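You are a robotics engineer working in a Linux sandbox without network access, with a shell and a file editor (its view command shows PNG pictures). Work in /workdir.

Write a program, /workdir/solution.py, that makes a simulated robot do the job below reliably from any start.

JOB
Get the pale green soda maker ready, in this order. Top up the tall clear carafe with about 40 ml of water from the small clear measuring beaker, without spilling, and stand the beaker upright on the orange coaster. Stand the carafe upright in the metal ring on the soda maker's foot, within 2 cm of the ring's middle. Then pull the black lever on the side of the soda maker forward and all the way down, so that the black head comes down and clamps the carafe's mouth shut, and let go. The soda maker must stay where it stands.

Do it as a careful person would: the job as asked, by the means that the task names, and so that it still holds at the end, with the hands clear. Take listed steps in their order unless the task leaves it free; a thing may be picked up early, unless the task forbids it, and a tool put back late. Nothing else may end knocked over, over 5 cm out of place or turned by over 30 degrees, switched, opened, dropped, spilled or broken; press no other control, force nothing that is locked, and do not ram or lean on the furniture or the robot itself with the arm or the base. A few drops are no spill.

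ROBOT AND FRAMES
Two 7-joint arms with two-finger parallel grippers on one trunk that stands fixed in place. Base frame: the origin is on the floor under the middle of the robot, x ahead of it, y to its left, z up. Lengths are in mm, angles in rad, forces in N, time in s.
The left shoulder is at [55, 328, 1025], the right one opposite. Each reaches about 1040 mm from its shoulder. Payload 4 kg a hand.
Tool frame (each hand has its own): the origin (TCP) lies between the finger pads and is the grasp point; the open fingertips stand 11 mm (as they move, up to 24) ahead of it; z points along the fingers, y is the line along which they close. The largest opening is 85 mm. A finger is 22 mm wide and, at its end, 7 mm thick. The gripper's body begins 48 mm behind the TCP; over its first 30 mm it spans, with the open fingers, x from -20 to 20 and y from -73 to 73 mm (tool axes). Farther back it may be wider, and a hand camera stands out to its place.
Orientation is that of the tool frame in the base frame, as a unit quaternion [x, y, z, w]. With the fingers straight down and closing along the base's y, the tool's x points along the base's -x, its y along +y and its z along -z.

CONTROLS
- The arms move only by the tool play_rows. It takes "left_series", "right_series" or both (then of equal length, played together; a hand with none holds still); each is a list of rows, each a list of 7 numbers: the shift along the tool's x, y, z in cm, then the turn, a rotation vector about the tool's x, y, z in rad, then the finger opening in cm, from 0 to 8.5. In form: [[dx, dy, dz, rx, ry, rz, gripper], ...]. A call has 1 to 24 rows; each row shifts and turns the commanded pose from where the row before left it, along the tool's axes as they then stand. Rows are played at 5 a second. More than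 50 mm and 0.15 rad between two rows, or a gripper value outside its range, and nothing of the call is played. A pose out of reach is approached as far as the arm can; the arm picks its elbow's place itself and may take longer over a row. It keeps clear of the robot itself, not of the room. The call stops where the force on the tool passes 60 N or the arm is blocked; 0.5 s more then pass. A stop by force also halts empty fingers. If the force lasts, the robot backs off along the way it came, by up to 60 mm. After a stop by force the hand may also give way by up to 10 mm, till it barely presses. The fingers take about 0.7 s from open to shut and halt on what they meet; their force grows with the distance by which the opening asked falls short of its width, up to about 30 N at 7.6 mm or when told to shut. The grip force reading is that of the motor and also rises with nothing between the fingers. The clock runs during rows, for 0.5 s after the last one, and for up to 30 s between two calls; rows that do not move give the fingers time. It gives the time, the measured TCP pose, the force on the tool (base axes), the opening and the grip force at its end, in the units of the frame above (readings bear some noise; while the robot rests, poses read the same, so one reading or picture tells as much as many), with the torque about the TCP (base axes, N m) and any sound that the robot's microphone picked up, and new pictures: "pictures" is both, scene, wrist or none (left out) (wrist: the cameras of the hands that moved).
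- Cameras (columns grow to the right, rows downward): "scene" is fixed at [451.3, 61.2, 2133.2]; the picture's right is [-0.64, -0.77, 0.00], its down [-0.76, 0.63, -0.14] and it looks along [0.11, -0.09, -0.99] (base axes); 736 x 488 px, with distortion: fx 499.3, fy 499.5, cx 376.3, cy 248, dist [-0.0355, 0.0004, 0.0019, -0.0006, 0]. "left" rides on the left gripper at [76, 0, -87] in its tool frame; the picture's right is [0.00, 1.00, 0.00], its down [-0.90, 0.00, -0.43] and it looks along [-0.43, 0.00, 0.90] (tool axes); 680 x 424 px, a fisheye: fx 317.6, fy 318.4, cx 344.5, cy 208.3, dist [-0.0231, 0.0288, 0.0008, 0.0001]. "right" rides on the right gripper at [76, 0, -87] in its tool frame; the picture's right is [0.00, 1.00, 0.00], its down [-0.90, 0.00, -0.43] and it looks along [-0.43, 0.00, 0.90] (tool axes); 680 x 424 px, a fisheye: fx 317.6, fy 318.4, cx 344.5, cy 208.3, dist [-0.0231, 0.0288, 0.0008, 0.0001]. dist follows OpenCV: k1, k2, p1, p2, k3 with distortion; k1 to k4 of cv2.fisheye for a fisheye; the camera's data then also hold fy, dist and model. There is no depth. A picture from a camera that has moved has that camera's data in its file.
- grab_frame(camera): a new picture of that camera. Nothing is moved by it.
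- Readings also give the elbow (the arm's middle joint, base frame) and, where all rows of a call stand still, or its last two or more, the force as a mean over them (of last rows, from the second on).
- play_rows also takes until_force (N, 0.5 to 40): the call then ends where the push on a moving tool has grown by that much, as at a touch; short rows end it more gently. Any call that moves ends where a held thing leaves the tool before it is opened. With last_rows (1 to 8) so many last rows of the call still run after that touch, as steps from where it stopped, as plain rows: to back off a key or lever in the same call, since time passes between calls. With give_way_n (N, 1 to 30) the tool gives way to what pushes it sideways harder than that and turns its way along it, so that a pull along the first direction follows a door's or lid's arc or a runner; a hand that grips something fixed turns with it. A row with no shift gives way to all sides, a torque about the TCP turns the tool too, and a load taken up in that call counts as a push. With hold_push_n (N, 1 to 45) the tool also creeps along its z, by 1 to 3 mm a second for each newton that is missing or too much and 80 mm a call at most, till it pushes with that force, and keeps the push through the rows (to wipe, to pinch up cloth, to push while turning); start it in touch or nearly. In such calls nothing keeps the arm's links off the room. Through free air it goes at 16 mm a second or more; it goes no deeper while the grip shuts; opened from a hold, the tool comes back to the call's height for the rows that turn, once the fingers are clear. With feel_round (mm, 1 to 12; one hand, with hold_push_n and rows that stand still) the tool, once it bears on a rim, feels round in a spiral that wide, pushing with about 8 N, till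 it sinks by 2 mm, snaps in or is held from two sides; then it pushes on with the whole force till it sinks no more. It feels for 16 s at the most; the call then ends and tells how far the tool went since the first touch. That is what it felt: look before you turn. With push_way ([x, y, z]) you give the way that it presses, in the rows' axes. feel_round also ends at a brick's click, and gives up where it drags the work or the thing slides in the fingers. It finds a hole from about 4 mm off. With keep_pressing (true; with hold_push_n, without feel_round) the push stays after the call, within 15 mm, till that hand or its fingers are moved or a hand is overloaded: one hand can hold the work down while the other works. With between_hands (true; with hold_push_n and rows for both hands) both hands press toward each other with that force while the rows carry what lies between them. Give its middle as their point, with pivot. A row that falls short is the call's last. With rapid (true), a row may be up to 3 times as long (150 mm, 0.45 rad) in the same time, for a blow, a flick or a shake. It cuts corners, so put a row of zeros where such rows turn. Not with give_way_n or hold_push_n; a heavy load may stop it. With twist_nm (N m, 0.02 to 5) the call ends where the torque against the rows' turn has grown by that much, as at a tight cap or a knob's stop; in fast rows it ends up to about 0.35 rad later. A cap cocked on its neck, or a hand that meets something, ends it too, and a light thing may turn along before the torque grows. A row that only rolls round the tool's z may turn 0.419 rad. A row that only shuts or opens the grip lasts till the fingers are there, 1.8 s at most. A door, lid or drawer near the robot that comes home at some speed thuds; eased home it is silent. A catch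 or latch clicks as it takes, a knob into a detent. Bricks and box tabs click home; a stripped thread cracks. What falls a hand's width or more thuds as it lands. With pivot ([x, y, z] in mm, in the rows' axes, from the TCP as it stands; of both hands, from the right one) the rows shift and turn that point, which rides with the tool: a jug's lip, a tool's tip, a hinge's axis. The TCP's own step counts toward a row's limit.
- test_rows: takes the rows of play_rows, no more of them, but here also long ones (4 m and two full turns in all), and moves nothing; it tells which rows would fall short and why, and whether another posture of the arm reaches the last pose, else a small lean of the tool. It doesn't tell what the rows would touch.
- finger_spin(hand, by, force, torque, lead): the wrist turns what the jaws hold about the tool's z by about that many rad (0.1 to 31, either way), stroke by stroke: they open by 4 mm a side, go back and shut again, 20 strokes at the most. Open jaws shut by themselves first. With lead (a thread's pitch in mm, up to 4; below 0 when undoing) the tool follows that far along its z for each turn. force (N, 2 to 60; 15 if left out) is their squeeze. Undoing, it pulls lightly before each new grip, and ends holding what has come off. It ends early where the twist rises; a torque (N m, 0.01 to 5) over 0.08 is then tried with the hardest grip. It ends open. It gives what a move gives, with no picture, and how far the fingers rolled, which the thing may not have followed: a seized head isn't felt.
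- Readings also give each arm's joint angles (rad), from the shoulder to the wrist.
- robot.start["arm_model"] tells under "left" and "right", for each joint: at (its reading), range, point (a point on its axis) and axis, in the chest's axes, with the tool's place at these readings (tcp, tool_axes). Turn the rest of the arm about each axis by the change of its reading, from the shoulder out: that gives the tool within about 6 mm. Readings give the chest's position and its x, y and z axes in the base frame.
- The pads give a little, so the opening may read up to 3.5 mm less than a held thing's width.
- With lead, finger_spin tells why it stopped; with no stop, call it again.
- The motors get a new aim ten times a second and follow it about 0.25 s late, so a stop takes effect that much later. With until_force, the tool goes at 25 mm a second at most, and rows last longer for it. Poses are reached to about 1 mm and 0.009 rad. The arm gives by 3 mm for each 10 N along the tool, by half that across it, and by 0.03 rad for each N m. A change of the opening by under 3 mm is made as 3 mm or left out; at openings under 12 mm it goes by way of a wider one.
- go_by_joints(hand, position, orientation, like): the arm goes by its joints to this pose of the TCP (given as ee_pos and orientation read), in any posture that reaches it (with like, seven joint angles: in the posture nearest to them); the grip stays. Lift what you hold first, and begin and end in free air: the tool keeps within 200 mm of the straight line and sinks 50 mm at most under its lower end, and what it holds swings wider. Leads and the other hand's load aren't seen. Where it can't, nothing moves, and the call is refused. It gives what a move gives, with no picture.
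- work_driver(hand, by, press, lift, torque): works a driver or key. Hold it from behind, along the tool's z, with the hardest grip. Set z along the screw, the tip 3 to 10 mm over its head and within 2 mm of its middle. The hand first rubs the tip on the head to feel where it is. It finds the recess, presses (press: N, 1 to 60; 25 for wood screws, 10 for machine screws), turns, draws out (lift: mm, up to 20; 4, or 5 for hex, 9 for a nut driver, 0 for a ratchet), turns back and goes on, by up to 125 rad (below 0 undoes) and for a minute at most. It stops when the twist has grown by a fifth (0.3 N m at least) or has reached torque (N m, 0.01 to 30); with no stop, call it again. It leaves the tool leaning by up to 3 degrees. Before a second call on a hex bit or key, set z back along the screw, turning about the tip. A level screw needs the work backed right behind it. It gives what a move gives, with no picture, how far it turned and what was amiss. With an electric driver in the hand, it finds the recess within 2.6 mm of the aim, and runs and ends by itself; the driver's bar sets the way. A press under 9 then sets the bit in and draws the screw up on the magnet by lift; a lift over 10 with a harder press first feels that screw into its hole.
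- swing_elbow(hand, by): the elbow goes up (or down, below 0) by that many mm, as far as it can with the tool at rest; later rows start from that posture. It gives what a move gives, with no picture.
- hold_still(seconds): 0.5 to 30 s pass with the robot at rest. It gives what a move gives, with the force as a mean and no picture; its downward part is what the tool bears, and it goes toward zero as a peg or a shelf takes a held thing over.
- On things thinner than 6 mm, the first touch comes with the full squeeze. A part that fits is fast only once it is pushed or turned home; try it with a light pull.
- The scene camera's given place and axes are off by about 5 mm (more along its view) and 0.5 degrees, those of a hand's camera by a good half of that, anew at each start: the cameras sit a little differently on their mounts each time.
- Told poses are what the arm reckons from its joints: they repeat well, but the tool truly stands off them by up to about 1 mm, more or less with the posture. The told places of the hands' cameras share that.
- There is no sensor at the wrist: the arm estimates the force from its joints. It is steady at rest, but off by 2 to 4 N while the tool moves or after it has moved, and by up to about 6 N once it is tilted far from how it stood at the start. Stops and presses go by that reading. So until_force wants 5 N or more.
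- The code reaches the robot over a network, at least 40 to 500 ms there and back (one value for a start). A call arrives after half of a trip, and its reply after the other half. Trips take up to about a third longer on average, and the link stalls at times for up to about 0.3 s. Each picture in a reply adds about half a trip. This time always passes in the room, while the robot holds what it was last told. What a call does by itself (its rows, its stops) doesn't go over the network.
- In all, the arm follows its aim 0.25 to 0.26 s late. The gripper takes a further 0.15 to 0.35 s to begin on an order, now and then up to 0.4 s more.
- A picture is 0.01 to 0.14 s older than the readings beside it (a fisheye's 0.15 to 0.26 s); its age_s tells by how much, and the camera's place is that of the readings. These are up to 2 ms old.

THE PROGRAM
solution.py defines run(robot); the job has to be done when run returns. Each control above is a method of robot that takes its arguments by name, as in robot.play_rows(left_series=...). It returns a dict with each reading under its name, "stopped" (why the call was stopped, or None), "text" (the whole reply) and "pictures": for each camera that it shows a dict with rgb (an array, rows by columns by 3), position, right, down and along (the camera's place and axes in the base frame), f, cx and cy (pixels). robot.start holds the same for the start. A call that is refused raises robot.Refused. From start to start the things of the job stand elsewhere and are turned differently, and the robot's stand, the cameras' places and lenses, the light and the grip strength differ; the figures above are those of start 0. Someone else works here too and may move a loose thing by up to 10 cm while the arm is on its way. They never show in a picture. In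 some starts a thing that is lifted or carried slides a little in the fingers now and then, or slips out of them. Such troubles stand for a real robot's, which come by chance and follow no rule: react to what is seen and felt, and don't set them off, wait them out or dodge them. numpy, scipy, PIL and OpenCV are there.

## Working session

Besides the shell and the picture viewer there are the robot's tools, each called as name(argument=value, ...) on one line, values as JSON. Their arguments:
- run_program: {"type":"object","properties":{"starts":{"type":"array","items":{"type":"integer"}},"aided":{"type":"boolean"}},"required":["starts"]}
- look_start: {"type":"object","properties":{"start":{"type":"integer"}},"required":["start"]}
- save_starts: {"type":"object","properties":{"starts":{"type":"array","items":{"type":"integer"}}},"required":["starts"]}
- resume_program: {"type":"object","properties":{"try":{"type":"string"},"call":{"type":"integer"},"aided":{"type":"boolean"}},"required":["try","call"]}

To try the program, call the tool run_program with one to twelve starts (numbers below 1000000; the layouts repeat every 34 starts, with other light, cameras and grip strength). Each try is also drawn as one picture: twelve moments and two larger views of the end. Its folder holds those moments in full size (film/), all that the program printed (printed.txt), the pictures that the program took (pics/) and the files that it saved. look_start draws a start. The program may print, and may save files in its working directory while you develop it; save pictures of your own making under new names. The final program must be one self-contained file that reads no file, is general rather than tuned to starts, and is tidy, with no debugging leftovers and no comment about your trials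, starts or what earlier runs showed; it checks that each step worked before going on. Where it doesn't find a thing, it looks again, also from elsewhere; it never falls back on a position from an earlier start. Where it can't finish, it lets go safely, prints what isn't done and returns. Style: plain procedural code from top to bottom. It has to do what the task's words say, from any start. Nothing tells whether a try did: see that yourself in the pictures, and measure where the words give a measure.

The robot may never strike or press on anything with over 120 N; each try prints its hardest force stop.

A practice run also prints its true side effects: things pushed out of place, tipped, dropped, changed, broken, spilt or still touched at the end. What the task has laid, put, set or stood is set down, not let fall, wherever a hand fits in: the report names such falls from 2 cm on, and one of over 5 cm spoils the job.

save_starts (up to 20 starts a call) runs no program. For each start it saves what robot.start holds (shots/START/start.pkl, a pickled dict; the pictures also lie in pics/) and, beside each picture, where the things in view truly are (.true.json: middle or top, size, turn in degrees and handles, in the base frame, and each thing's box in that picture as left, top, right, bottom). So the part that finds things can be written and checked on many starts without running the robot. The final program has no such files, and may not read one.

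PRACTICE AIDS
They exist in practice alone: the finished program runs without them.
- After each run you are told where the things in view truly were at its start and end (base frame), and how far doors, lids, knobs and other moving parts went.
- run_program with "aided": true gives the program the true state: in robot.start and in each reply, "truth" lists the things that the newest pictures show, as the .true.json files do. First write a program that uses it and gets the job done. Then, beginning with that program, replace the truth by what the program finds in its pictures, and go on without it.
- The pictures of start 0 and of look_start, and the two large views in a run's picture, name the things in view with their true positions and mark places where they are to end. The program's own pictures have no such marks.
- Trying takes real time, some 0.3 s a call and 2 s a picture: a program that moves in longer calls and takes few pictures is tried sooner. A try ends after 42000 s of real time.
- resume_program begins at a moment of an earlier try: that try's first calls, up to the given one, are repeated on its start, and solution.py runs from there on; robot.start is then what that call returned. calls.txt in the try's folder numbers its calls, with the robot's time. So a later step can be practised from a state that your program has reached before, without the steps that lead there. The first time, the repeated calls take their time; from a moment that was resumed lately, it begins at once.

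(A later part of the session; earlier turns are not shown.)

```bash
cd /workdir && cat src/p1_motion.py
```

```text
"""Tops up the carafe from the beaker, stands both in their places and clamps the soda maker.

Lengths are in mm, angles in rad, poses are 4 x 4 matrices in the base frame.
"""
from types import SimpleNamespace

import cv2
import numpy as np
from scipy import ndimage, optimize, spatial
from scipy.spatial.transform import Rotation

DEG = np.pi / 180
UP = np.array([0.0, 0.0, 1.0])
COUNTER = 910.0
SHOULDER, WRIST = np.array([55.0, 328, 1025]), 320.0
WANTED_ML, ENOUGH_ML = 40.0, 35.0

# Shapes, each in its own frame on the counter. Cylinders are (x, y, radius, bottom, top).
# The beaker's x points to its spout; the soda maker's points from the ring to the column.
BEAKER_TOP, BEAKER_FLOOR, SPOUT = 70.0, 5.0, 33.0
CARAFE_TOP, NECK = 194.0, 176.0
COASTER_TOP, FOOT_TOP, RING_TOP, HEAD_TRAVEL = 6.0, 16.0, 25.0, 53.3
LEVER_PIVOT = np.array([15.0, -56.0, 322.0])
SOLIDS = {
    'beaker': [(0, 0, 26, 0, 70), (27, 0, 6, 58, 70), (-33, 0, 7, 12, 66), (-46, 0, 7, 12, 66), (-58, 0, 7, 12, 66)],
    'carafe': [(0, 0, 39, 0, 135), (0, 0, 34, 135, 160), (0, 0, 28.5, 160, 194)],
    'coaster': [(0, 0, 48, 0, 6)],
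    'maker': [(-10, 0, 65, 0, 24), (45, 0, 63, 0, 16), (100, 0, 63, 0, 16), (107, 0, 44, 0, 352),
              (0, 0, 42, 298, 352), (40, 0, 42, 298, 352), (80, 0, 42, 298, 352), (0, 0, 33, 256, 298),
              (25, 0, 19, 352, 372), (15, -56, 11, 312, 412), (-25, -56, 11, 312, 340), (-60, -56, 15, 312, 340)],
}
# Boxes of the hand behind its fingers, in the tool frame: x from, x to, half width, z from, z to.
HAND_BOXES = [(-18, 18, 40, -100, -48), (-56, -37, 18, -120, -84), (65, 100, 15, -115, -84),
              (36, 75, 46, -168, -140)]

MAP_CORNER, MAP_CELL, MAP_SIZE = np.array([-150.0, -750, COUNTER + 5]), 10.0, (130, 150, 70)
MAP_GRID = MAP_CORNER[:, None, None, None] + MAP_CELL * np.indices(MAP_SIZE)
LEAST_ROOM, LEAST_BEND = 5.0, 0.18

OPENING = {'beaker': 70.0, 'carafe': 85.0}
CLOSING = {'beaker': 41.0, 'carafe': 47.0}
LIFT, OVER_RING = 25.0, 37.0
NECK_PITCH, READY_TILT, LEVER_DOWN = 8 * DEG, 24 * DEG, 82.5 * DEG
ML_PER_MM = 1.85
# The height of the water that stays in the beaker, and the tilt in degrees that leaves it there.
TILT_FOR_LEVEL = [(8, 82), (13, 75.5), (16, 72), (18.7, 69), (22.3, 66), (26, 62.5), (33, 55)]

S = SimpleNamespace()
RANDOM = np.random.default_rng(0)


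class Trouble(Exception):
    """A step did not work, or things are not as they were."""


class NoRoom(Trouble):
    """The map leaves the hand no room for a step."""


# ---------------------------------------------------------------- poses

def turn(vector):
    return cv2.Rodrigues(np.array(vector, float))[0]


def turn_between(a, b):
    """The rotation vector that takes pose a to pose b, in a's axes."""
    return Rotation.from_matrix(a[:3, :3].T @ b[:3, :3]).as_rotvec()


def frame(position=(0, 0, 0), rotation=np.eye(3)):
    pose = np.eye(4)
    pose[:3, :3], pose[:3, 3] = rotation, position
    return pose


def carry(pose, points):
    return np.asarray(points, float) @ pose[:3, :3].T + pose[:3, 3]


def heading(azimuth):
    return np.array([np.cos(azimuth), np.sin(azimuth), 0.0])


def azimuth_of(vector):
    return np.arctan2(vector[1], vector[0])


def standing(x, y, yaw=0.0, z=COUNTER):
    return frame([x, y, z], turn(yaw * UP))


def lean_of(pose):
    return np.arccos(min(pose[2, 2], 1.0))


def pointing(position, azimuth, pitch, roll=0.0):
    """The tool pose with its fingers pitched down along an azimuth and its camera on top."""
    return frame(position, turn(azimuth * UP) @ turn([0, pitch + np.pi / 2, 0]) @ turn([0, 0, np.pi + roll]))


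def looking(eye, target):
    """The tool pose whose camera is at eye and looks at target."""
    way = np.subtract(target, eye)
    pitch = np.arctan2(-way[2], np.hypot(way[0], way[1])) - 0.444
    return pointing(eye, azimuth_of(way), pitch) @ frame([-76, 0, 87])


def raised(pose, by):
    return frame(by * UP) @ pose


def drawn_back(pose, by):
    return pose @ frame([0, 0, -by])


def stood_off(pose):
    """The pose behind and above a grip, from where the hand comes in and to where it leaves."""
    return raised(drawn_back(pose, 42), 53)


def steps(a, b, shift, angle=0.1):
    """Evenly spaced poses after a, up to b."""
    way, spin = b[:3, 3] - a[:3, 3], turn_between(a, b)
    count = int(np.ceil(max(np.linalg.norm(way) / shift, np.linalg.norm(spin) / angle, 1e-6)))
    return [frame(a[:3, 3] + way * k / count, a[:3, :3] @ turn(spin * k / count)) for k in range(1, count + 1)]


# ---------------------------------------------------------------- the arms

def note(reply):
    S.now.update(reply)
    return reply


def wait(seconds):
    note(S.robot.hold_still(seconds=seconds))
    check_hold()


def tool(hand):
    return frame(S.now[hand + '_ee_pos'], Rotation.from_quat(S.now[hand + '_orientation']).as_matrix())


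def joints(hand):
    return np.array(S.now[hand + '_joint angles'])


def forward(hand, q):
    """The tool pose, and a point on each joint's axis with that axis, at the joint angles q."""
    model = S.robot.start['arm_model'][hand]
    rotation, shift = np.eye(3), np.array(S.robot.start['chest position'])
    points, axes = [], []
    for point, axis, change in zip(np.array(model['point']), np.array(model['axis']), q - np.array(model['at'])):
        points.append(rotation @ point + shift)
        axes.append(rotation @ axis)
        rotation = rotation @ turn(axis * change)
        shift = points[-1] - rotation @ point
    pose = frame(rotation @ model['tcp'] + shift, rotation @ np.transpose(model['tool_axes']))
    return pose, np.array(points), np.array(axes)


def posture(hand, pose, near=None):
    """Joint angles for a pose, or None: those nearest to near, or else with the elbow upright."""
    low, high = (np.array(S.robot.start['arm_model'][hand]['range']) + [0.06, -0.06]).T
    side = 1 if hand == 'left' else -1
    wrist = carry(pose, [0, 0, -WRIST])
    inward = np.clip(-side * azimuth_of(wrist - SHOULDER * [1, side, 1]), -1.3, 1.3)
    q = np.array([inward, 0.1, 0, 1.7, 0, 0.3, 0]) if near is None else near
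    for count in range(45):
        reached, points, axes = forward(hand, q)
        there = carry(reached, [0, 0, -WRIST])
        miss = np.r_[(wrist - there) / 300, reached[:3, :3] @ turn_between(reached, pose)]
        settling = near is None and count < 25
        if np.linalg.norm(miss) < 0.003 and not settling:
            return q
        jacobian = np.r_[np.cross(axes, there - points).T / 300, axes.T]
        if settling and count < 12:
            jacobian[3:, :4] = 0
        pull = settling * np.array([0, 0, 0.03, 0, 0.004, 0, 0.001])
        change = np.linalg.solve(jacobian.T @ jacobian + np.diag(pull + 0.003), jacobian.T @ miss - pull * q)
        q = q + change * 0.4 / max(np.abs(change).max(), 0.4)
        if settling and count > 8 and 2 * abs(q[4]) + abs(q[6]) > 1.5 * np.pi:
            q[4:] = q[4] - np.pi * np.sign(q[4]), -q[5], q[6] - np.pi * np.sign(q[6])
        q = np.clip(q, low, high)
    return None


def bend_of(q):
    """How far shoulder and wrist are from being straight at once, where the arm cannot steer the tool smoothly."""
    return np.hypot(q[1], q[5])


def reaches(hand, poses):
    """Whether the arm can run through these poses in rows, clear of things and with its elbow upright."""
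    q = None
    for pose in poses[:1] + [pose for a, b in zip(poses, poses[1:]) for pose in steps(a, b, 30)]:
        last, q = q, posture(hand, pose, q)
        if q is None or abs(q[2]) > 0.9 or not 0.3 < q[3] < 2.42 or distance(arm_points(hand, q)[:18]).min() < 60:
            return False
        if bend_of(q) < LEAST_BEND or last is not None and np.abs(q - last).max() > 0.3:
            return False
    return True


def play(hand, poses, **options):
    """Plays a row for each pose, or more for a long step; tells whether all of them ran without a stop."""
    poses = [pose for a, b in zip([S.aim[hand]] + poses, poses) for pose in steps(a, b, 45, 0.14)]
    for first in range(0, len(poses), 24):
        rows = []
        for pose in poses[first:first + 24]:
            last = S.aim[hand]
            shift = last[:3, :3].T @ (pose[:3, 3] - last[:3, 3]) / 10
            rows.append([*shift.tolist(), *turn_between(last, pose).tolist(), S.opening[hand] / 10])
            S.aim[hand] = pose
        reply = note(S.robot.play_rows(**{hand + '_series': rows}, **options))
        if reply['stopped'] or np.linalg.norm(tool(hand)[:3, 3] - S.aim[hand][:3, 3]) > 12:
            S.aim[hand] = tool(hand)
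            check_hold()
            return False
    check_hold()
    return True


def slide(hand, pose, shift=15, **options):
    """Moves the tool straight to a pose; tells whether it got there without a stop."""
    return play(hand, steps(S.aim[hand], pose, shift, 0.08), **options)


def set_fingers(hand, opening):
    """Opens or shuts the fingers and returns the gap between them."""
    S.opening[hand] = float(opening)
    play(hand, [S.aim[hand]] * 2)
    return S.now[hand + '_finger_gap']


def held_pose():
    return tool('left') @ S.in_hand


def ground(name, places):
    """The height on which a thing stands at these places; the carafe may have come to rest on top of the ring."""
    if name not in ('beaker', 'carafe'):
        return COUNTER
    away = np.linalg.norm(places[..., :2] - S.at['coaster' if name == 'beaker' else 'maker'][:2, 3], axis=-1)
    if name == 'beaker':
        return COUNTER + COASTER_TOP * (away < 40)
    return COUNTER + np.where(away < 15, FOOT_TOP, RING_TOP * (away < 55))


def release():
    """Notes that what was held now stands under the hand, and returns its name."""
    name, pose, S.held = S.held, held_pose(), None
    S.at[name] = standing(*pose[:2, 3], azimuth_of(pose[:3, 0]), ground(name, pose[:3, 3]))
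    return name


def holds(name):
    return S.now['left_finger_gap'] > CLOSING[name] + 3 and S.now['left_grasp_force'] > 5


def check_hold():
    if S.held and not holds(S.held):
        raise Trouble(f'the {release()} slipped out of the fingers')


# ---------------------------------------------------------------- keeping clear

def box_points(x_from, x_to, y_from, y_to, z_from, z_to):
    spans = [np.linspace(a, b, int((b - a) / 14) + 2) for a, b in ((x_from, x_to), (y_from, y_to), (z_from, z_to))]
    return np.stack(np.meshgrid(*spans), -1).reshape(-1, 3)


def circle(radius, z, count=24, start=0.0, end=2 * np.pi):
    angle = start + (np.arange(count) + 0.5) / count * (end - start)
    return np.stack([radius * np.cos(angle), radius * np.sin(angle), z + 0 * angle], -1)


def hand_points(opening):
    finger = np.r_[box_points(-11, 11, opening / 2, opening / 2 + 12, -20, 19),
                   box_points(-17, 17, opening / 2 + 8, opening / 2 + 33, -40, -21),
                   box_points(-17, 17, 54, max(66, opening / 2 + 35), -84, -45)]
    wrist = [circle(38 if z > -260 else 50, z, 14) for z in range(-100, -370, -20)]
    boxes = [box_points(a, b, -half, half, c, d) for a, b, half, c, d in HAND_BOXES]
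    return np.concatenate([finger, finger * [1, -1, 1], *wrist, *boxes])


def solid_points(name):
    return np.concatenate([circle(radius, z, int(radius / 2) + 3) + [x, y, 0]
                           for x, y, radius, bottom, top in SOLIDS[name]
                           for z in np.linspace(bottom, top, int((top - bottom) / 14) + 2)])


def laden(name, in_hand):
    """The points of the left hand with a thing in it."""
    return np.r_[hand_points(54), carry(in_hand, solid_points(name))]


def gap_to(name, pose, points):
    """How far each point is from a thing of the job."""
    x, y, radius, bottom, top = np.array(SOLIDS[name], float).T[..., None]
    px, py, pz = carry(np.linalg.inv(pose), points).T
    out, over = np.hypot(px - x, py - y) - radius, np.maximum(bottom - pz, pz - top)
    return (np.hypot(np.maximum(out, 0), np.maximum(over, 0)) + np.minimum(np.maximum(out, over), 0)).min(0)


def set_map(full):
    """Notes for each cell how far it is from the full ones and from the robot's post and head."""
    x, y, z = MAP_GRID
    full = full | (x < -15) & (abs(y) < 50) | (x < 45) & (abs(y) < 120) & (z > 1420)
    S.map = MAP_CELL * (ndimage.distance_transform_edt(~full) - (ndimage.distance_transform_edt(full) - 1).clip(0)) - 1


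def map_cells(points):
    return tuple(np.clip(np.rint((points - MAP_CORNER) / MAP_CELL).astype(int), 0, np.array(MAP_SIZE) - 1).T)


def distance(points, without=()):
    """How far each point is from the things of the job and from the other things on the counter."""
    return np.min([S.map[map_cells(points)]] + [gap_to(name, pose, points) for name, pose in S.at.items()
                                                if name not in without and name != S.held], 0)


def room(poses, body, without=()):
    """The least clearance of a body, given as points, at these poses; gives up where it is too small."""
    least = np.inf
    for pose in poses[::-1]:
        if least > LEAST_ROOM:
            least = min(least, distance(carry(pose, body), without).min())
    return least


def arm_points(hand, q):
    """Points along the middle of the upper arm, the forearm and the wrist."""
    pose, points, _ = forward(hand, q)
    corners = [points[1], points[3], points[5], carry(pose, [0, 0, -100])]
    return np.concatenate([np.linspace(a, b, 9) for a, b in zip(corners, corners[1:])])


def way_room(hand, way, body, lean_limit, needed):
    """The least clearance on a way by the joints, through these postures; gives up below needed.

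    Near its ends the way may be as tight as they are.
    """
    other = 'right' if hand == 'left' else 'left'
    other_hand, other_arm = carry(tool(other), hand_points(85)[::12]), arm_points(other, joints(other))

    def placed(q):
        pose, arm = forward(hand, q)[0], arm_points(hand, q)
        points = carry(pose, body)
        return pose, points, min(distance(points).min(), distance(arm[:18]).min() - 55, points[:, 2].min() - COUNTER,
                                 np.linalg.norm(points[::9, None] - other_hand, axis=2).min() - 30,
                                 np.linalg.norm(points[::9, None] - other_arm, axis=2).min() - 70,
                                 np.linalg.norm(arm[:, None] - other_arm, axis=2).min() - 120)

    ends = [placed(way[0]), placed(way[-1])]
    least, points, least_bend = np.inf, ends[0][1], 0.9 * min(LEAST_BEND, bend_of(way[0]))
    for a, b in zip(way, way[1:]):
        stride = 0.07 / (np.abs(b - a).max() + 1e-6)
        share, step = 0.0, stride / 5
        while share < 1 and least > needed:
            share, last = min(share + step, 1), points
            q = a + (b - a) * share
            pose, points, clearance = placed(q)
            if hand == 'left' and S.held and (lean_of(pose @ S.in_hand) > lean_limit or bend_of(q) < least_bend):
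                return -np.inf
            if all(clearance < tight - 3 + 0.1 * np.linalg.norm(points - there, axis=1).max()
                   for _, there, tight in ends):
                least = min(least, clearance)
            step = min(stride, step * max(clearance, 10) / (np.linalg.norm(points - last, axis=1).max() + 1e-6))
    return least


def route(hand, goal):
    """Postures that lead to the goal pose, by way of others where that gives more room or keeps a load upright."""
    start, end = joints(hand), posture(hand, goal)
    if end is None:
        raise Trouble('a pose is out of reach')
    loaded = hand == 'left' and S.held
    body = laden(S.held, S.in_hand) if loaded else hand_points(S.now[hand + '_finger_gap'])
    lean_limit = max(lean_of(goal @ S.in_hand), lean_of(held_pose()), 8 * DEG) + 2 * DEG if loaded else np.pi
    best, best_room = [end], way_room(hand, [start, end], body, lean_limit, 0)
    for count in range(500):
        if best_room > max(25 - count / 15, LEAST_ROOM):
            return best
        vias, bulge = [], (RANDOM.normal(size=3) * [1, 1, 0.5] + [-0.5, 0, 0.7]) * min(30 + count, 120)
        for share in np.linspace(0, 1, 3 + count % 4)[1:-1]:
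            near = start + (end - start) * np.r_[[share] * 6, np.clip(RANDOM.normal(share, count / 400), 0, 1)]
            via = frame(bulge * np.sqrt(np.sin(share * np.pi)) + RANDOM.normal(size=3) * 15) @ forward(hand, near)[0]
            if loaded:
                via[:3, :3] = turn(np.cross((via @ S.in_hand)[:3, 2], UP) * RANDOM.uniform(0.65, 1)) @ via[:3, :3]
            vias.append(posture(hand, via, near))
        if all(q is not None and abs(q[2]) < 0.9 for q in vias):
            least = way_room(hand, [start, *vias, end], body, lean_limit, max(best_room, 0))
            if least > best_room:
                best, best_room = vias + [end], least
    raise NoRoom('there is no clear way for the hand')


def hop(hand, q):
    """Goes by the joints to q, in halves where the tool would swing wide or the arm finds no way."""
    way = np.linspace(joints(hand), q, 9)
    places = np.array([forward(hand, part)[0][:3, 3] for part in way])
    wide = np.linalg.norm(places - np.linspace(places[0], places[-1], 9), axis=1).max()
    if wide < 130 and places[:, 2].min() > min(places[0, 2], places[-1, 2]) - 30:
        pose = forward(hand, q)[0]
        try:
            reply = note(S.robot.go_by_joints(hand=hand, position=pose[:3, 3].tolist(), like=q.tolist(),
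                                              orientation=Rotation.from_matrix(pose[:3, :3]).as_quat().tolist()))
        except S.robot.Refused as refusal:
            if np.abs(q - way[0]).max() < 0.15:
                raise Trouble(f'the arm finds no way: {refusal}')
        else:
            S.aim[hand] = tool(hand) if reply['stopped'] else pose
            check_hold()
            if reply['stopped']:
                raise Trouble('the arm was stopped on its way: ' + reply['stopped'])
            return
    hop(hand, way[4])
    hop(hand, q)


def travel(hand, goal):
    """Takes the tool through free air to the goal pose."""
    for q in route(hand, goal):
        hop(hand, q)
```

```bash
cd /workdir && cat src/p2_vision.py
```

```text
# ---------------------------------------------------------------- outlines

def edge(points, radius=0.0, near_side=False):
    """The pieces of a line as pairs of (x, y, z, radius, near_side).

    With a radius, the line is the middle of something round, whose edge shows to one side of it.
    With near_side, it runs round an upright wall and shows only where that faces the camera.
    """
    points = np.c_[points, np.broadcast_to(radius, len(points)), np.full(len(points), near_side)]
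    along = np.r_[0, np.cumsum(np.linalg.norm(np.diff(points[:, :3], axis=0), axis=1))]
    marks = np.linspace(0, along[-1], int(along[-1] / 3) + 2)
    even = np.stack([np.interp(marks, along, part) for part in points.T], -1)
    return np.stack([even[:-1], even[1:]], 1)


def tube(points, radius):
    return np.r_[edge(points, radius), edge(points, -np.array(radius))]


def arc(radius, z, start=0, end=360, x=0, y=0):
    return circle(radius, z, 200, start * DEG, end * DEG) + [x, y, 0]


def sides(profile, x=0.0):
    """The outline of an upright round thing, from pairs of height and radius."""
    return tube([[x, 0, z] for z, _ in profile], [radius for _, radius in profile])


LEVER = tube([[0, 0, 30], [0, 0, 88]], 6.3)
HEAD = np.r_[sides([(264, 30.8), (279, 30.8)]), edge(arc(31, 263.2), 0, True), edge(arc(31, 278.4), 0, True),
             edge(arc(30, 281.5)), edge(arc(12, 298), 0, True)]
# What looks the same from all round, and what shows how a thing is turned.
ROUND = {
    'beaker': np.r_[edge(arc(24, 70, 40, 320)), edge(arc(26, 70, 40, 320)), sides([(4, 26), (70, 26)]),
                    edge(arc(26, 1), 0, True)],
    'carafe': np.r_[edge(arc(25.2, 194)), edge(arc(28.1, 194)), edge(arc(39.2, 5), 0, True),
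                    sides([(6, 39.2), (122, 39.2), (145, 34), (165, 27.5), (192, 27.8)])],
    'coaster': edge(arc(44.8, 3.4), -3.4),
    'maker': np.r_[tube(arc(47, 20.3), 4.6), sides([(264, 30.8), (279, 30.8)])],
}
MOUTH = ROUND['carafe'][ROUND['carafe'][:, 0, 2] > 160]
TURNED = {
    'beaker': np.r_[tube([[-27, 0, 60], [-48, 0, 60], [-56, 0, 56], [-59, 0, 48], [-59, 0, 28], [-52, 0, 19],
                          [-27, 0, 17]], 5.5),
                    tube([[19.2, -16, 70], [30, -4, 70], [31.6, 0, 70], [30, 4, 70], [19.2, 16, 70]], 0.9)],
    'maker': np.r_[sides([(30, 43.5), (250, 43.5)], 107), LEVER + [*LEVER_PIVOT, 0, 0],
                   edge(np.r_[[[100, 51.5, 9]], arc(30, 9, 90, 180, -28, 21.5),
                              arc(30, 9, 180, 270, -28, -21.5), [[100, -51.5, 9]]], -11.6)],
}
FINGERS = np.concatenate([edge(np.array(line) * [1, side, 1]) for side in (1, -1) for line in (
    [[10.5, 44.4, -26], [10.5, 44.4, 10.5]], [[10.5, 49.6, -26], [10.5, 49.6, 10.5]],
    [[10.5, 44.4, -26], [10.5, 49.6, -26]], [[10.5, 43, 10.5], [10.5, 49.6, 10.5]],
    [[10.5, 42.5, 10.5], [-10.7, 42.5, 10.5]], [[-10.7, 42.5, 10.5], [-10.7, 42.5, -26]])])


def outline(name):
    return np.r_[ROUND[name], TURNED[name]] if name in TURNED else ROUND[name]


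# ---------------------------------------------------------------- pictures

def project(view, points):
    """The pixels at which points appear."""
    x, y, z = np.moveaxis((points - view.pose[:3, 3]) @ view.pose[:3, :3], -1, 0)
    k = view.lens['dist']
    if view.lens['model'] == 'fisheye':
        off_axis = np.hypot(x, y) + 1e-9
        angle = np.minimum(np.arctan2(off_axis, z), 1.6)
        scale = angle * np.polyval([k[3], k[2], k[1], k[0], 1], angle ** 2) / off_axis
        u, v = x * scale, y * scale
    else:
        x, y = x / z, y / z
        square = x * x + y * y
        scale = np.polyval([k[4], k[1], k[0], 1], square) + 2 * (k[2] * y + k[3] * x)
        u, v = x * scale + k[3] * square, y * scale + k[2] * square
    return np.stack([view.lens['cx'] + view.lens['f'] * u, view.lens['cy'] + view.lens['fy'] * v], -1)


def sample(image, pixels):
    """The values of an image at these pixels, and zero outside it."""
    flat = pixels.reshape(-1, 2).astype(np.float32)
    table = np.resize(flat, (len(flat) // 1024 + 1, 1024, 2))
    values = cv2.remap(image, table, None, cv2.INTER_LINEAR)
    return values.reshape(-1, *image.shape[2:])[:len(flat)].reshape(pixels.shape[:-1] + image.shape[2:])


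def nudge(change):
    """The pose for a small shift and turn."""
    return frame(change[:3], turn(change[3:6]))


def covered(view, bodies):
    """The part of a picture that these convex bodies, each given as points, cover."""
    mask = np.zeros(view.grey.shape, np.uint8)
    for points in bodies:
        ahead = points[(points - view.pose[:3, 3]) @ view.pose[:3, 2] > 5]
        if len(ahead):
            cv2.fillConvexPoly(mask, cv2.convexHull(np.int32(project(view, ahead))), 1)
    return mask > 0


def robot_parts(hand, seen_by):
    """The parts of a hand and its arm that a camera may see."""
    half = S.now[hand + '_finger_gap'] / 2
    finger = [box_points(-12, 12, half - 1, half + 10, -34, 26 - half ** 2 / 140),
              box_points(-20, 20, half - 8, half + 31, -60, -13 - half ** 2 / 140),
              box_points(-22, 22, 0, 72, -90, -56)]
    if hand == seen_by:
        return [carry(tool(hand), part * [1, side, 1]) for part in finger for side in (1, -1)]
    ball = np.r_[circle(65, 0, 8), circle(42, 50, 6), circle(42, -50, 6)]
    return [carry(tool(hand), hand_points(2 * half))] + [ball + point for point in arm_points(hand, joints(hand))]


def solid_parts(name, pose):
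    return [carry(pose, np.r_[circle(radius + 3, bottom), circle(radius + 3, top)] + [x, y, 0])
            for x, y, radius, bottom, top in SOLIDS[name]]


def look(*cameras):
    """New views from these cameras, with the robot at rest."""
    wait(0.5)
    return [view_of(camera, S.robot.grab_frame(camera=camera)['pictures'][camera]) for camera in cameras]


def view_of(camera, picture):
    """A picture with its camera's pose, the part not hidden by the robot or its load, and how the edges in it run."""
    told = frame(picture['position'], np.transpose([picture['right'], picture['down'], picture['along']]))
    view = SimpleNamespace(camera=camera, lens=picture, told=told, pose=told @ nudge(S.mount[camera]),
                           rgb=np.float32(picture['rgb']), grey=np.float32(picture['rgb']).mean(2))
    view.left, view.tool = tool('left'), tool('right' if camera == 'right' else 'left')
    rows, columns = np.indices(view.grey.shape)
    in_lens = np.hypot(columns - picture['cx'], rows - picture['cy']) < picture['f'] * 1.07
    load = solid_parts(S.held, held_pose()) if S.held else []
    view.clear = in_lens & ~covered(view, robot_parts('left', camera) + robot_parts('right', camera) + load)
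    down, across = np.gradient(cv2.GaussianBlur(view.grey, None, 0.8))
    strength = cv2.GaussianBlur(across ** 2 + down ** 2, None, 2.5) + 2.0 ** 2
    view.edges = np.dstack([across ** 2 - down ** 2, 2 * across * down]) / strength[..., None]
    return view


def trace(view, pieces, pose):
    """The pixel in the middle of each piece of an outline, the way across it there, and its length in pixels.

    The pose may be a stack of poses.
    """
    points = pieces[..., :3] @ np.swapaxes(pose[..., None, :3, :3], -1, -2) + pose[..., None, None, :3, 3]
    along, radius = points[..., 1:, :] - points[..., :1, :], pieces[..., 3:4]
    size = np.linalg.norm(along, axis=-1, keepdims=True)
    along, flare = along / size, np.diff(radius, axis=-2) / size
    rise = ((view.pose[:3, 3] - points) * along).sum(-1, keepdims=True)
    to_eye = view.pose[:3, 3] - points - rise * along
    away = np.linalg.norm(to_eye, axis=-1, keepdims=True)
    toward = np.clip((radius + flare * rise) / away, -1, 1)
    aside = np.cross(to_eye, along)
    ends = project(view, points + radius / away * (toward * to_eye + np.sqrt(1 - toward ** 2) * aside))
    shown = pieces[:, 0, 4] * (aside[..., 0, :] * pose[..., None, :3, 2]).sum(-1) >= 0
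    run = ends[..., 1, :] - ends[..., 0, :]
    length = np.linalg.norm(run, axis=-1) + 1e-9
    return ends.mean(-2), run[..., ::-1] * [-1, 1] / length[..., None], length * shown


def edge_along(edges, pixels, across):
    """How strongly an edge runs through each pixel at right angles to across."""
    field, x, y = sample(edges, pixels), across[..., 0], across[..., 1]
    return field[..., 0] * (x * x - y * y) + field[..., 1] * 2 * x * y


def in_sight(view, pieces, pixels):
    return sample(np.float32(view.clear | (pieces is FINGERS)), pixels)


def match(views, pieces, poses, blur=1.0):
    """For each pose, the mean edge strength along the outline, and the share of the outline that is in sight."""
    total, seen, whole = 0, 0, 0
    for view in views:
        pixels, across, length = trace(view, pieces, poses)
        weight = length * in_sight(view, pieces, pixels)
        total += (weight * edge_along(cv2.GaussianBlur(view.edges, None, blur), pixels, across)).sum(-1)
        seen, whole = seen + weight.sum(-1), whole + length.sum(-1)
    return total / (seen + 0.15 * whole), seen / whole


def settle(scene, spreads, reaches=(3, 2, 1.5, 1, 1)):
    """The changes, expected within these spreads, that lay outlines best on the edges in the pictures.

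    scene(changes) lists a view, the pieces of an outline and their pose for everything that is to match.
    """
    spreads = np.array(spreads, float)
    found, offsets = np.zeros(len(spreads)), np.linspace(-3, 3, 25)
    for reach in reaches:
        parts = scene(found * spreads)
        traces = [trace(*part) for part in parts]
        across = np.concatenate([part[1] for part in traces])
        pixels = np.concatenate([part[0] for part in traces])
        slopes = np.transpose([((np.concatenate([trace(*part)[0] for part in scene((found + step) * spreads)]) - pixels)
                                * across).sum(1) * 100 for step in np.eye(len(found)) / 100])
        ladder = reach * offsets[:, None]
        edges = np.concatenate([edge_along(view.edges, middle[:, None] + ladder * way[:, None], way[:, None])
                                for (view, _, _), (middle, way, _) in zip(parts, traces)]).clip(0) ** 2
        lengths = np.concatenate([length * in_sight(view, pieces, middle)
                                  for (view, pieces, _), (middle, _, length) in zip(parts, traces)])
        change = np.zeros(len(found))
        for _ in range(10):
            near = edges * np.exp(-0.5 * (offsets - slopes @ change[:, None] / reach) ** 2)
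            share = lengths / 40 / (near.sum(1) + 2) / reach ** 2
            change = np.linalg.solve((slopes.T * share * near.sum(1)) @ slopes + np.eye(len(found)),
                                     slopes.T @ (share * (near @ offsets) * reach) - found)
        found += change
    return found * spreads


# ---------------------------------------------------------------- finding things

def shifted(pose, change):
    """A standing pose, moved along the counter and turned."""
    return frame([*change[:2], 0]) @ pose @ frame(rotation=turn(change[2] * UP))


def orange_share(views, pose):
    red, green, blue = np.concatenate([sample(view.rgb, project(view, carry(pose, circle(35, 6)))) for view in views]).T
    return np.mean((red > 1.5 * green) & (green > 1.3 * blue))


def settled(views, pieces, pose):
    return shifted(pose, settle(lambda change: [(view, pieces, shifted(pose, change)) for view in views], [3, 3, 0.05]))


def fit(name, views, pose):
    """The standing pose near this one that fits the pictures best, and how well it does."""
    if name in TURNED:
        turns = pose @ np.array([standing(0, 0, yaw, 0) for yaw in np.arange(0, 360, 2) * DEG])
        pose = turns[match(views, TURNED[name], turns, 2)[0].argmax()]
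    pose = settled(views, outline(name), pose)
    return pose, match(views, outline(name), pose)[0] * (name != 'coaster' or orange_share(views, pose) > 0.1)


def search(name, views, middle, reach):
    """The best fit of a thing within reach of a place."""
    offsets = np.arange(-reach, reach + 1, 5.0)
    poses = np.tile(frame(middle), (len(offsets), len(offsets), 1, 1))
    poses[..., 0, 3] += offsets[:, None]
    poses[..., 1, 3] += offsets
    poses[..., 2, 3] = ground(name, poses[..., 3])
    scores = np.concatenate([match(views, ROUND[name][::5], rows, 2)[0] for rows in np.array_split(poses, reach // 20)])
    scores *= poses[..., 0, 3] > S.front
    peaks = (scores == ndimage.maximum_filter(scores, 5))
    likely = poses[peaks][np.argsort(-scores[peaks])[:8]]
    fits = [fit(name, views, pose) for pose in likely]
    S.dbg = fits
    return max(fits, key=lambda found: found[1])


def unmasked(views):
    """The views with nothing left out, for looking at what is held."""
    return [SimpleNamespace(**{**vars(view), 'clear': np.ones_like(view.clear)}) for view in views]


def fit_held(views):
    """How the held thing sits between the fingers, and how well that fits."""
    views, hand, pieces, shifts = unmasked(views), views[0].left, outline(S.held), np.arange(-18, 19, 1.5)
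    sunk = LIFT / 2 * (S.held == 'carafe')
    grid = np.moveaxis(np.meshgrid(shifts - sunk, shifts, np.arange(-16, 17, 4) * DEG), 0, -1)
    slips = np.array([nudge([x, 0, z, 0, swing, 0]) for x, z, swing in grid.reshape(-1, 3)])
    scores = [match(views, pieces[::2], hand @ part @ S.in_hand, 1.5)[0] for part in np.split(slips, 5)]
    scores = np.reshape(scores, grid.shape[:3]) - np.linalg.norm(grid / [300, 300, 2.5], axis=-1)
    peaks = np.flatnonzero(scores == ndimage.maximum_filter(scores, 3))
    fits = []
    for slip in [np.eye(4), *slips[peaks[np.argsort(-scores.flat[peaks])[:5]]]]:
        slip = nudge(settle(lambda change: [(view, pieces, hand @ nudge(change) @ slip @ S.in_hand) for view in views],
                            [1.5, 0.7, 1.5, 0.01, 0.015 * len(views), 0.015], (2, 1.5, 1, 1))) @ slip
        doubt = np.linalg.norm(np.r_[slip[:3, 3] / 300, slip[0, 2] / 2.5])
        fits.append((slip @ S.in_hand, match(views, pieces, hand @ slip @ S.in_hand)[0] - doubt))
    return max(fits, key=lambda found: found[1])


def find_mount(views):
    """Finds from the open fingers roughly how a hand's camera sits on its mount."""
    shifts = np.array([frame(shift) for shift in np.indices((19, 19, 19)).reshape(3, -1).T - 9.0])
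    scores = sum(np.concatenate([match([view], FINGERS, view.told @ np.linalg.inv(view.told @ part) @ view.tool, 1.5)[0]
                                 for part in np.split(shifts, 19)]) for view in views)
    S.mount[views[0].camera] = np.r_[shifts[scores.argmax(), :3, 3], 0, 0, 0]
    for view in views:
        view.pose = view.told @ shifts[scores.argmax()]


def calibrate(views):
    """Finds how the hands' cameras sit on their mounts, together with the places of the things found so far."""
    def scene(change):
        for view in views:
            view.pose = view.told @ nudge(S.mount[view.camera] + change[:12].reshape(2, 6)[int(view.camera == 'right')])
        return [(view, FINGERS, view.tool) for view in views] + [
            (view, outline(name), shifted(pose, change[12 + 3 * k:]))
            for view in views for k, (name, pose) in enumerate(S.at.items())]

    change = settle(scene, [2, 2, 2, 0.006, 0.006, 0.006] * 2 + [5, 5, 0.05] * len(S.at), (4, 3, 2, 1.5, 1, 1, 1))
    scene(change)
    S.at = {name: shifted(pose, change[12 + 3 * k:]) for k, (name, pose) in enumerate(S.at.items())}
    S.mount.update(left=S.mount['left'] + change[:6], right=S.mount['right'] + change[6:12])


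# ---------------------------------------------------------------- the other things on the counter

def bare_counter(view, points):
    """What a view shows of these points on the counter.

    Returns where it shows bare counter, where it shows anything but the robot and the things of the job,
    and where it shows the beaker or the carafe with nothing before it, how far away that is.
    """
    pixels = project(view, points)
    clear = sample(np.float32(view.clear), pixels) > 0.99
    behind = {name: sample(np.float32(covered(view, solid_parts(name, pose))), pixels) > 0.01
              for name, pose in S.at.items()}
    seen = clear & ~np.any(list(behind.values()), 0)
    colour = sample(cv2.GaussianBlur(view.rgb, None, 1), pixels)
    between = seen & np.any([np.linalg.norm(points - pose[:3, 3], axis=-1) < 130 for pose in S.at.values()], 0)
    ratio = (colour + 12) / (np.median(colour[between], 0) + 12)
    glass = np.max([behind[name] * np.float32(apart(S.at[name], view.pose)) for name in ('beaker', 'carafe')], 0)
    return (seen & (ratio.mean(-1) < 1.9) & (ratio.max(-1) < 1.3 * ratio.min(-1)), seen,
            glass * (clear & (ratio.mean(-1) < 3)))


def map_counter(views):
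    """Maps how far each point is from the other things: what lies before bare counter or glass in a picture is air.

    Dark appliances pass for counter, so what stands at the back is taken to be a tall block that reaches to the wall.
    What ends the counter at a side is taken to stand out before it, and cupboards to hang over its back.
    """
    cells, (x, y, z) = np.moveaxis(MAP_GRID, 0, -1), MAP_GRID
    plan = np.dstack([*(MAP_CORNER[:2, None, None] + np.indices(np.multiply(MAP_SIZE[:2], 4)) * MAP_CELL / 4)])
    bare, seen, glass = map(np.array, zip(*[bare_counter(view, np.insert(plan, 2, COUNTER, -1)) for view in views]))
    counter = ndimage.binary_opening((bare.sum(0) >= 2) & (bare.sum(0) > 0.35 * seen.sum(0)), iterations=2)
    parts = ndimage.label(counter)[0]
    counter = parts == np.bincount(parts[counter]).argmax()
    air = np.zeros(MAP_SIZE, bool)
    for view, depth, taken in zip(views, np.where(bare & counter, 2000, glass), seen & ~bare):
        depth *= ndimage.distance_transform_edt(~taken) * MAP_CELL / 4 > (18 if view.camera == 'scene' else 8)
        eye, depth = view.pose[:3, 3], ndimage.minimum_filter(depth, 2)
        for level in range(MAP_SIZE[2]):
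            out = cells[:, :, level, :2] - eye[:2]
            behind = eye[:2] + out * (eye[2] - COUNTER) / max(eye[2] - z[0, 0, level], 1)
            free_for = sample(depth, (behind - MAP_CORNER[:2])[..., ::-1] * 4 / MAP_CELL)
            air[..., level] |= free_for > np.linalg.norm(out, axis=-1)

    S.front = front = np.percentile(plan[counter.argmax(0)[counter.sum(0) > 40], 0, 0], 25)
    air |= x < front + 15
    for name, pose in S.at.items():
        around = np.linalg.norm(cells[:, :, 0] - pose[:3, 3], axis=-1) < 200
        air[around, :30] |= gap_to(name, pose, cells[around, :30].reshape(-1, 3)).reshape(-1, 30) < 12
    full = np.zeros(MAP_SIZE, bool)
    full[..., 0] = ndimage.binary_opening(~air[..., 0], np.ones((4, 4)), border_value=1)
    for level in range(1, MAP_SIZE[2]):
        full[..., level] = ~air[..., level] & ndimage.maximum_filter(full[..., level - 1], 3 if level < 10 else 1)
    appliances = (full & (x > front + 260) & (x < front + 420))[..., :12].any((0, 2), keepdims=True)
    full |= ndimage.maximum_filter(appliances, 3) & (x > front + 220) | (x > front + 280) & (z > COUNTER + 500)
    walls = (full & (x < front + 60) & (z > COUNTER + 450)).any((0, 2), keepdims=True)
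    full |= ndimage.maximum_filter(walls, 3) & (x > front - 140)
    set_map(full)
    S.counter_places = cells[::2, ::2, 0][((x > front + 60) & (x < front + 260))[::2, ::2, 0]] - 5 * UP
    S.dbg = bare, seen, counter, full


# ---------------------------------------------------------------- the water and the lever

def water_level(views):
    """The height of the water in the held beaker, from views of its side; zero where no line stands out."""
    heights, scores = np.arange(10, 62, 0.1), 0
    for view in unmasked(views):
        pose = view.left @ S.in_hand
        line = edge(arc(24.3, 0), 0, True)
        line[..., 2] = -(line[..., :2] @ pose[2, :2]) / pose[2, 2]
        scores += match([view], line, pose @ np.array([frame(height * UP) for height in heights]))[0] / len(views)
    S.dbg = heights, scores
    level = heights[scores.argmax()]
    return level * (scores.max() > max(scores[abs(heights - level) > 5].max(), 0) + 0.2)


def lever_angle(views):
    """How far the lever is down, as it and the head that it drives show."""
    angles = np.arange(0, 88) * DEG
    levers = S.at['maker'] @ np.array([frame(LEVER_PIVOT, turn([0, -angle, 0])) for angle in angles])
    heads = np.array([raised(S.at['maker'], -HEAD_TRAVEL * np.sin(1.06 * angle)) for angle in angles])
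    return angles[(match(views, LEVER, levers)[0] + match(views, HEAD, heads)[0]).argmax()]


# ---------------------------------------------------------------- looking round

LOOKOUTS = [('left', (380, 130, 1330), (660, 70, 950)), ('left', (520, 190, 1340), (640, 130, 910)),
            ('left', (470, 450, 1330), (640, 130, 930)), ('left', (355, 330, 1335), (640, 80, 950)),
            ('right', (400, -70, 1300), (660, 30, 980)), ('right', (520, -90, 1340), (640, -20, 910)),
            ('right', (355, -270, 1335), (640, 20, 950))]
PARKED = looking(*LOOKOUTS[-1][1:])
LEAST_SCORE = {'maker': 0.4, 'coaster': 0.5, 'carafe': 0.42, 'beaker': 0.33}


def survey(attempt):
    """Finds the things of the job from the lookouts, which differ a little at each attempt.

    The first time that all are found, it also calibrates the cameras and maps the counter.
    """
    views = []
    for hand, eye, target in LOOKOUTS:
        if hand == 'right' or not S.held:
            try:
                way = route(hand, looking(eye + min(attempt, 1) * 35 * heading(2.4 * attempt), target))
            except Trouble:
                continue
            for q in way:
                hop(hand, q)
            views += look(hand)
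    if not views:
        raise Trouble('no lookout can be reached')
    first = not len(S.counter_places)
    for hand in {view.camera for view in views if first}:
        find_mount([view for view in views if view.camera == hand])
    for name in LEAST_SCORE:
        if name != S.held:
            pose, score = search(name, views, [660, 40, COUNTER], 350)
            if name in S.at:
                pose, score = max((pose, score), fit(name, views, S.at[name]), key=lambda found: found[1])
            log('survey', name, pose, score, [found[1] for found in S.dbg])
            if score < LEAST_SCORE[name]:
                raise Trouble(f'the {name} was not found')
            S.at[name] = pose
            if first and name in ('coaster', 'beaker'):
                calibrate(views)
    if first:
        map_counter(views + [S.first_view] + look('scene'))


def apart(a, b):
    return np.linalg.norm(a[:2, 3] - b[:2, 3])


def check_things(wanted):
    """Places the wanted thing exactly, and checks that no other has been moved; returns the hands' views.

    The others may be hidden, so each of them gives rise to one more survey at the most.
    """
    views = look('left', 'right')
    for name, before in S.at.items():
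        if name == wanted or name != S.held and name in S.watched:
            pose, score = fit(name, views, before)
            log('check', name + '*' * (name == wanted), pose, score, [])
            if score < LEAST_SCORE[name] + 0.1:
                other, other_score = search(name, views, before[:3, 3], 125)
                log('search', name + '*' * (name == wanted), other, other_score, [found[1] for found in S.dbg])
                if other_score > score + 0.15:
                    pose, score = other, other_score
            if score > LEAST_SCORE[name] + 0.15 * (name != wanted) and apart(pose, before) > 10:
                S.at[name] = pose
                S.watched.discard(name)
                raise Trouble(f'the {name} has been moved')
            if name == wanted:
                if score < LEAST_SCORE[name] or name in TURNED and np.linalg.norm(turn_between(pose, before)) > 0.3:
                    raise Trouble(f'the {name} is not seen as it stood')
                S.at[name] = pose
    return views


def check_grip(views):
    """Finds how the held thing now sits between the fingers, and whether the carafe is still held well."""
    in_hand, score = fit_held(views)
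    log('held', S.held, in_hand, score, [])
    if score > 0.25:
        S.in_hand = in_hand
    _, _, slope, height = np.linalg.inv(S.in_hand)[2]
    if S.held == 'carafe' and (height > NECK + 14 or abs(np.arcsin(-slope) - NECK_PITCH) > 6 * DEG):
        raise Trouble('the carafe slid in the fingers')
```

```bash
cd /workdir && ls runs | tail -30 | tr '\n' ' '; echo; sed -n 145,158p runs/046_start78/calls.txt | cut -c1-260; echo; cat runs/047_start78/printed.txt | cut -c1-400 | head -30; echo; cat t_held.py; cat src/rec.py
```

```text
041_start52 041_start57 041_start60 041_start64 041_start67 042_start57 043_start52 043_start57 043_start62 043_start67 044_start101 044_start70 044_start79 044_start84 044_start91 044_start98 045_start71 045_start72 045_start73 045_start74 045_start75 045_start76 046_start77 046_start78 046_start80 046_start81 046_start82 046_start83 047_start78 048_start80 
145 338.6 s hold_still
146 338.8 s grab_frame
147 339.0 s grab_frame
148 340.2 s play_rows
149 344.3 s play_rows
150 346.4 s play_rows
151 347.9 s play_rows
152 350.2 s play_rows
153 351.9 s play_rows
154 357.1 s go_by_joints
155 358.2 s hold_still
156 358.4 s grab_frame
157 363.4 s go_by_joints
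158 364.5 s hold_still

start {'time': 347.9, 'left_ee_pos': [649.4, 149.9, 984.6], 'left_finger_gap': 49.6, 'left_grasp_force': 0.0, 'left_ft_force': [0.0, 1.8, -1.1], 'stopped': None}
    ["left joints allow a turn about the tool's z of: [3.665, -2.967]"]
    {'centre': [663.0, 149.0, 945.0], 'yaw': 178.0, 'tilt': 0, 'foot_top_z': [910.0, 981.0]}
left {'time': None, 'left_ee_pos': None, 'left_finger_gap': None, 'left_grasp_force': None, 'left_ft_force': None, 'stopped': None}
    ['taken']
    {'centre': [663.0, 149.0, 945.0], 'yaw': 178.0, 'tilt': 0, 'foot_top_z': [910.0, 980.0]}
hold {'time': 349.8, 'left_ee_pos': [649.4, 149.9, 984.9], 'left_finger_gap': 49.6, 'left_grasp_force': 32.8, 'left_ft_force': [0.6, 1.5, 0.3], 'stopped': None}
    []
    {'centre': [663.0, 149.0, 945.0], 'yaw': 178.0, 'tilt': 0, 'foot_top_z': [910.0, 980.0]}
left {'time': None, 'left_ee_pos': None, 'left_finger_gap': None, 'left_grasp_force': None, 'left_ft_force': None, 'stopped': None}
    ['taken']
    {'centre': [663.0, 149.0, 945.0], 'yaw': 178.0, 'tilt': 0, 'foot_top_z': [910.0, 980.0]}

from t_true_hand import *
import vt
def cases(run, start, count=18):
    surveyed(run, start); M = dict(S.mount); K = checks(run, start)[:count]; ns = {k['n'] + d for k in K for d in (0, 1)}
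    ns |= {k['n'] + d for k in K for d in (4, 7) if k['stack'][1] == 'gauge'}
    V = load(run, start, lambda p: p['n'] in ns); S.mount = M
    for v in V: v.pose = v.told @ nudge(M[v.camera]); v.rgb = v.rgb.astype(np.uint8); v.grey = v.grey.astype(np.uint8)
    for k in K:
        k['views'] = [v for v in V if v.n in (k['n'], k['n'] + 1)]; k['side'] = [v for v in V if v.n in (k['n'] + 1, k['n'] + 4, k['n'] + 7) and v.camera == 'right']
        k['true'] = true_in_hand(k['t'], k['left'], k['after'])[0]; k['id'] = '%d_%d:%d' % (run, start, k['n'])
    return K
def all_cases():
    f = '/tmp/held_cases.pkl'
    if not os.path.exists(f):
        K = [k for s in (0, 4, 18, 23) for k in cases(14, s)]
        for k in K:
            for v in k['views'] + k['side']: v.lens = {a: b for a, b in v.lens.items() if a not in ('rgb', 'call')}
        pickle.dump(K, open(f, 'wb'))
    return pickle.load(open(f, 'rb'))
if __name__ == '__main__':
    K = all_cases(); S.held = 'beaker'; ims = []
    for k in K:
        if k['stack'][1] == 'gauge':
            S.in_hand = k['true']
            for v in k['side']: v.clear[:] = True
            l = water_level(k['side']); h, s = S.dbg; peaks = np.flatnonzero(s == ndimage.maximum_filter(s, 15)); peaks = peaks[np.argsort(-s[peaks])[:3]]
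            print(k['id'], ' '.join('%.1f(%.2f)' % (h[j], s[j]) for j in peaks), 'single', [round(float(water_level([v])), 1) for v in k['side']])
            if len([i for i in ims if i[0] == k['id'].split(':')[0]]) < 6:
                for v in k['side']: ims.append((k['id'].split(':')[0], draw(v, [(edge(arc(24.3, l), 0, True)[::4], v.left @ S.in_hand)], carry(v.left @ S.in_hand, [0, 0, 30]), (55, 62), 2, 1)))
    mont([i[1] for i in ims], 6, 'v/a.png')


# ---------------------------------------------------------------- recorder (dev only)
import pickle, time, traceback, sys
LOGFILE = open('log.txt', 'w', buffering=1)
TRUTH, CURVES, MAX_CALLS = {}, [], 450
TRUE_NAMES = {'beaker': 'small measuring beaker', 'carafe': 'soda carafe', 'coaster': 'cork coaster', 'maker': 'soda maker stand'}
def true_pose(name):
    t = TRUTH.get(TRUE_NAMES[name])
    if t is None: return None
    if name == 'maker': return standing(*t['top'][:2], (t['yaw'] + 90) * DEG)
    yaw = t['yaw'] * DEG * (name == 'beaker'); c = np.array(t['centre']) + 19.5 * heading(yaw) * (name == 'beaker')
    return standing(c[0], c[1], yaw, t['foot_top_z'][0])
def log(*a):
    if a[0] in ('survey', 'check', 'search', 'held'):
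        kind, name, pose, score, others = a; true = true_pose(name.strip('*')); extra = ''
        if kind == 'held':
            slip = pose @ np.linalg.inv(S.in_hand); extra = 'slip %s %s' % (np.round(slip[:3, 3], 1).tolist(), np.round(turn_between(np.eye(4), slip) / DEG, 1).tolist())
            pose = tool('left') @ pose
            if lean_of(pose) > 6 * DEG: true = None
        err = '' if true is None else 'err %s yaw %.0f' % (np.round(pose[:3, 3] - true[:3, 3], 1).tolist(), ((azimuth_of(pose[:3, 0]) - azimuth_of(true[:3, 0])) / DEG + 180) % 360 - 180 if name[0] in 'bm' else 0)
        a = ('   ##', kind, name, np.round(pose[:3, 3]).astype(int).tolist(), 'score %.2f' % score, err, extra, ' '.join('%.2f' % s for s in sorted(others)[::-1][:4]))
    elif a[0] == 'LEVEL':
        h, s = a[2]; CURVES.append((h, s)); peaks = np.flatnonzero(s == ndimage.maximum_filter(s, 15)); peaks = peaks[np.argsort(-s[peaks])[:3]]
        a = ('   ## LEVEL', ' '.join('%.1f(%.2f)' % (h[k], s[k]) for k in peaks))
    elif a[0] in ('POUR', 'TOUCH', 'LEVER', 'TROUBLE', 'MISS'):
        a = ('   ##', *['%.1f' % x if isinstance(x, float) else x for x in a])
    print(*a, file=LOGFILE)

class Recorder:
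    def __init__(self, robot):
        self.robot, self.start, self.Refused, self.count, self.calls = robot, robot.start, robot.Refused, 0, []
        self.keep('start', {}, robot.start)
    def keep(self, method, args, reply):
        stack = [f.name for f in traceback.extract_stack()[:-2] if f.name not in ('<module>', '<lambda>', 'run', 'job')]
        stack = [n for n in stack if n in globals()]
        TRUTH.update({t['name']: t for t in reply.get('truth') or []})
        pics = {c: {k: v for k, v in p.items() if k != 'rgb'} for c, p in (reply.get('pictures') or {}).items()}
        self.calls.append(dict(n=self.count, method=method, args=args, stack=stack, pics=pics, held=getattr(S, 'held', None),
                               in_hand=getattr(S, 'in_hand', None), at=dict(getattr(S, 'at', {})), reply={k: v for k, v in reply.items() if k != 'pictures'}))
        hand = args.get('hand') or ('left' if 'left_series' in args else 'right' if 'right_series' in args else None)
        line = '%d t%.1f %s %s' % (self.count, reply.get('time', -1), '>'.join(stack), args.get('camera', ''))
        if hand:
            line += ' %s %s q%s F%s gap %s' % (hand[0], reply[hand + '_ee_pos'], np.round(reply[hand + '_joint angles'], 1).tolist(), reply[hand + '_ft_force'], reply[hand + '_finger_gap'])
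        if method != 'hold_still': log(line)
        if reply.get('stopped'): log('   STOP', reply['stopped'][:110])
        if method != 'start':
            for text in reply['text'].split('\n'):
                if text and not text.startswith(('time:', 'left_', 'right_', 'chest ', 'truth', 'taken', 'left joints', 'right joints', 'stopped in')): log('   >>', text[:200])
        self.count += 1
    def __getattr__(self, method):
        def call(**args):
            reply = getattr(self.robot, method)(**args)
            self.keep(method, args, reply)
            if self.count > MAX_CALLS: raise RuntimeError('dev bail-out')
            return reply
        return call

job = run
def run(robot):
    recorder = Recorder(robot)
    try:
        job(recorder)
    except Exception:
        log(traceback.format_exc()); print(traceback.format_exc()[-600:])
    finally:
        pickle.dump(recorder.calls, open('calls.pkl', 'wb'))
```

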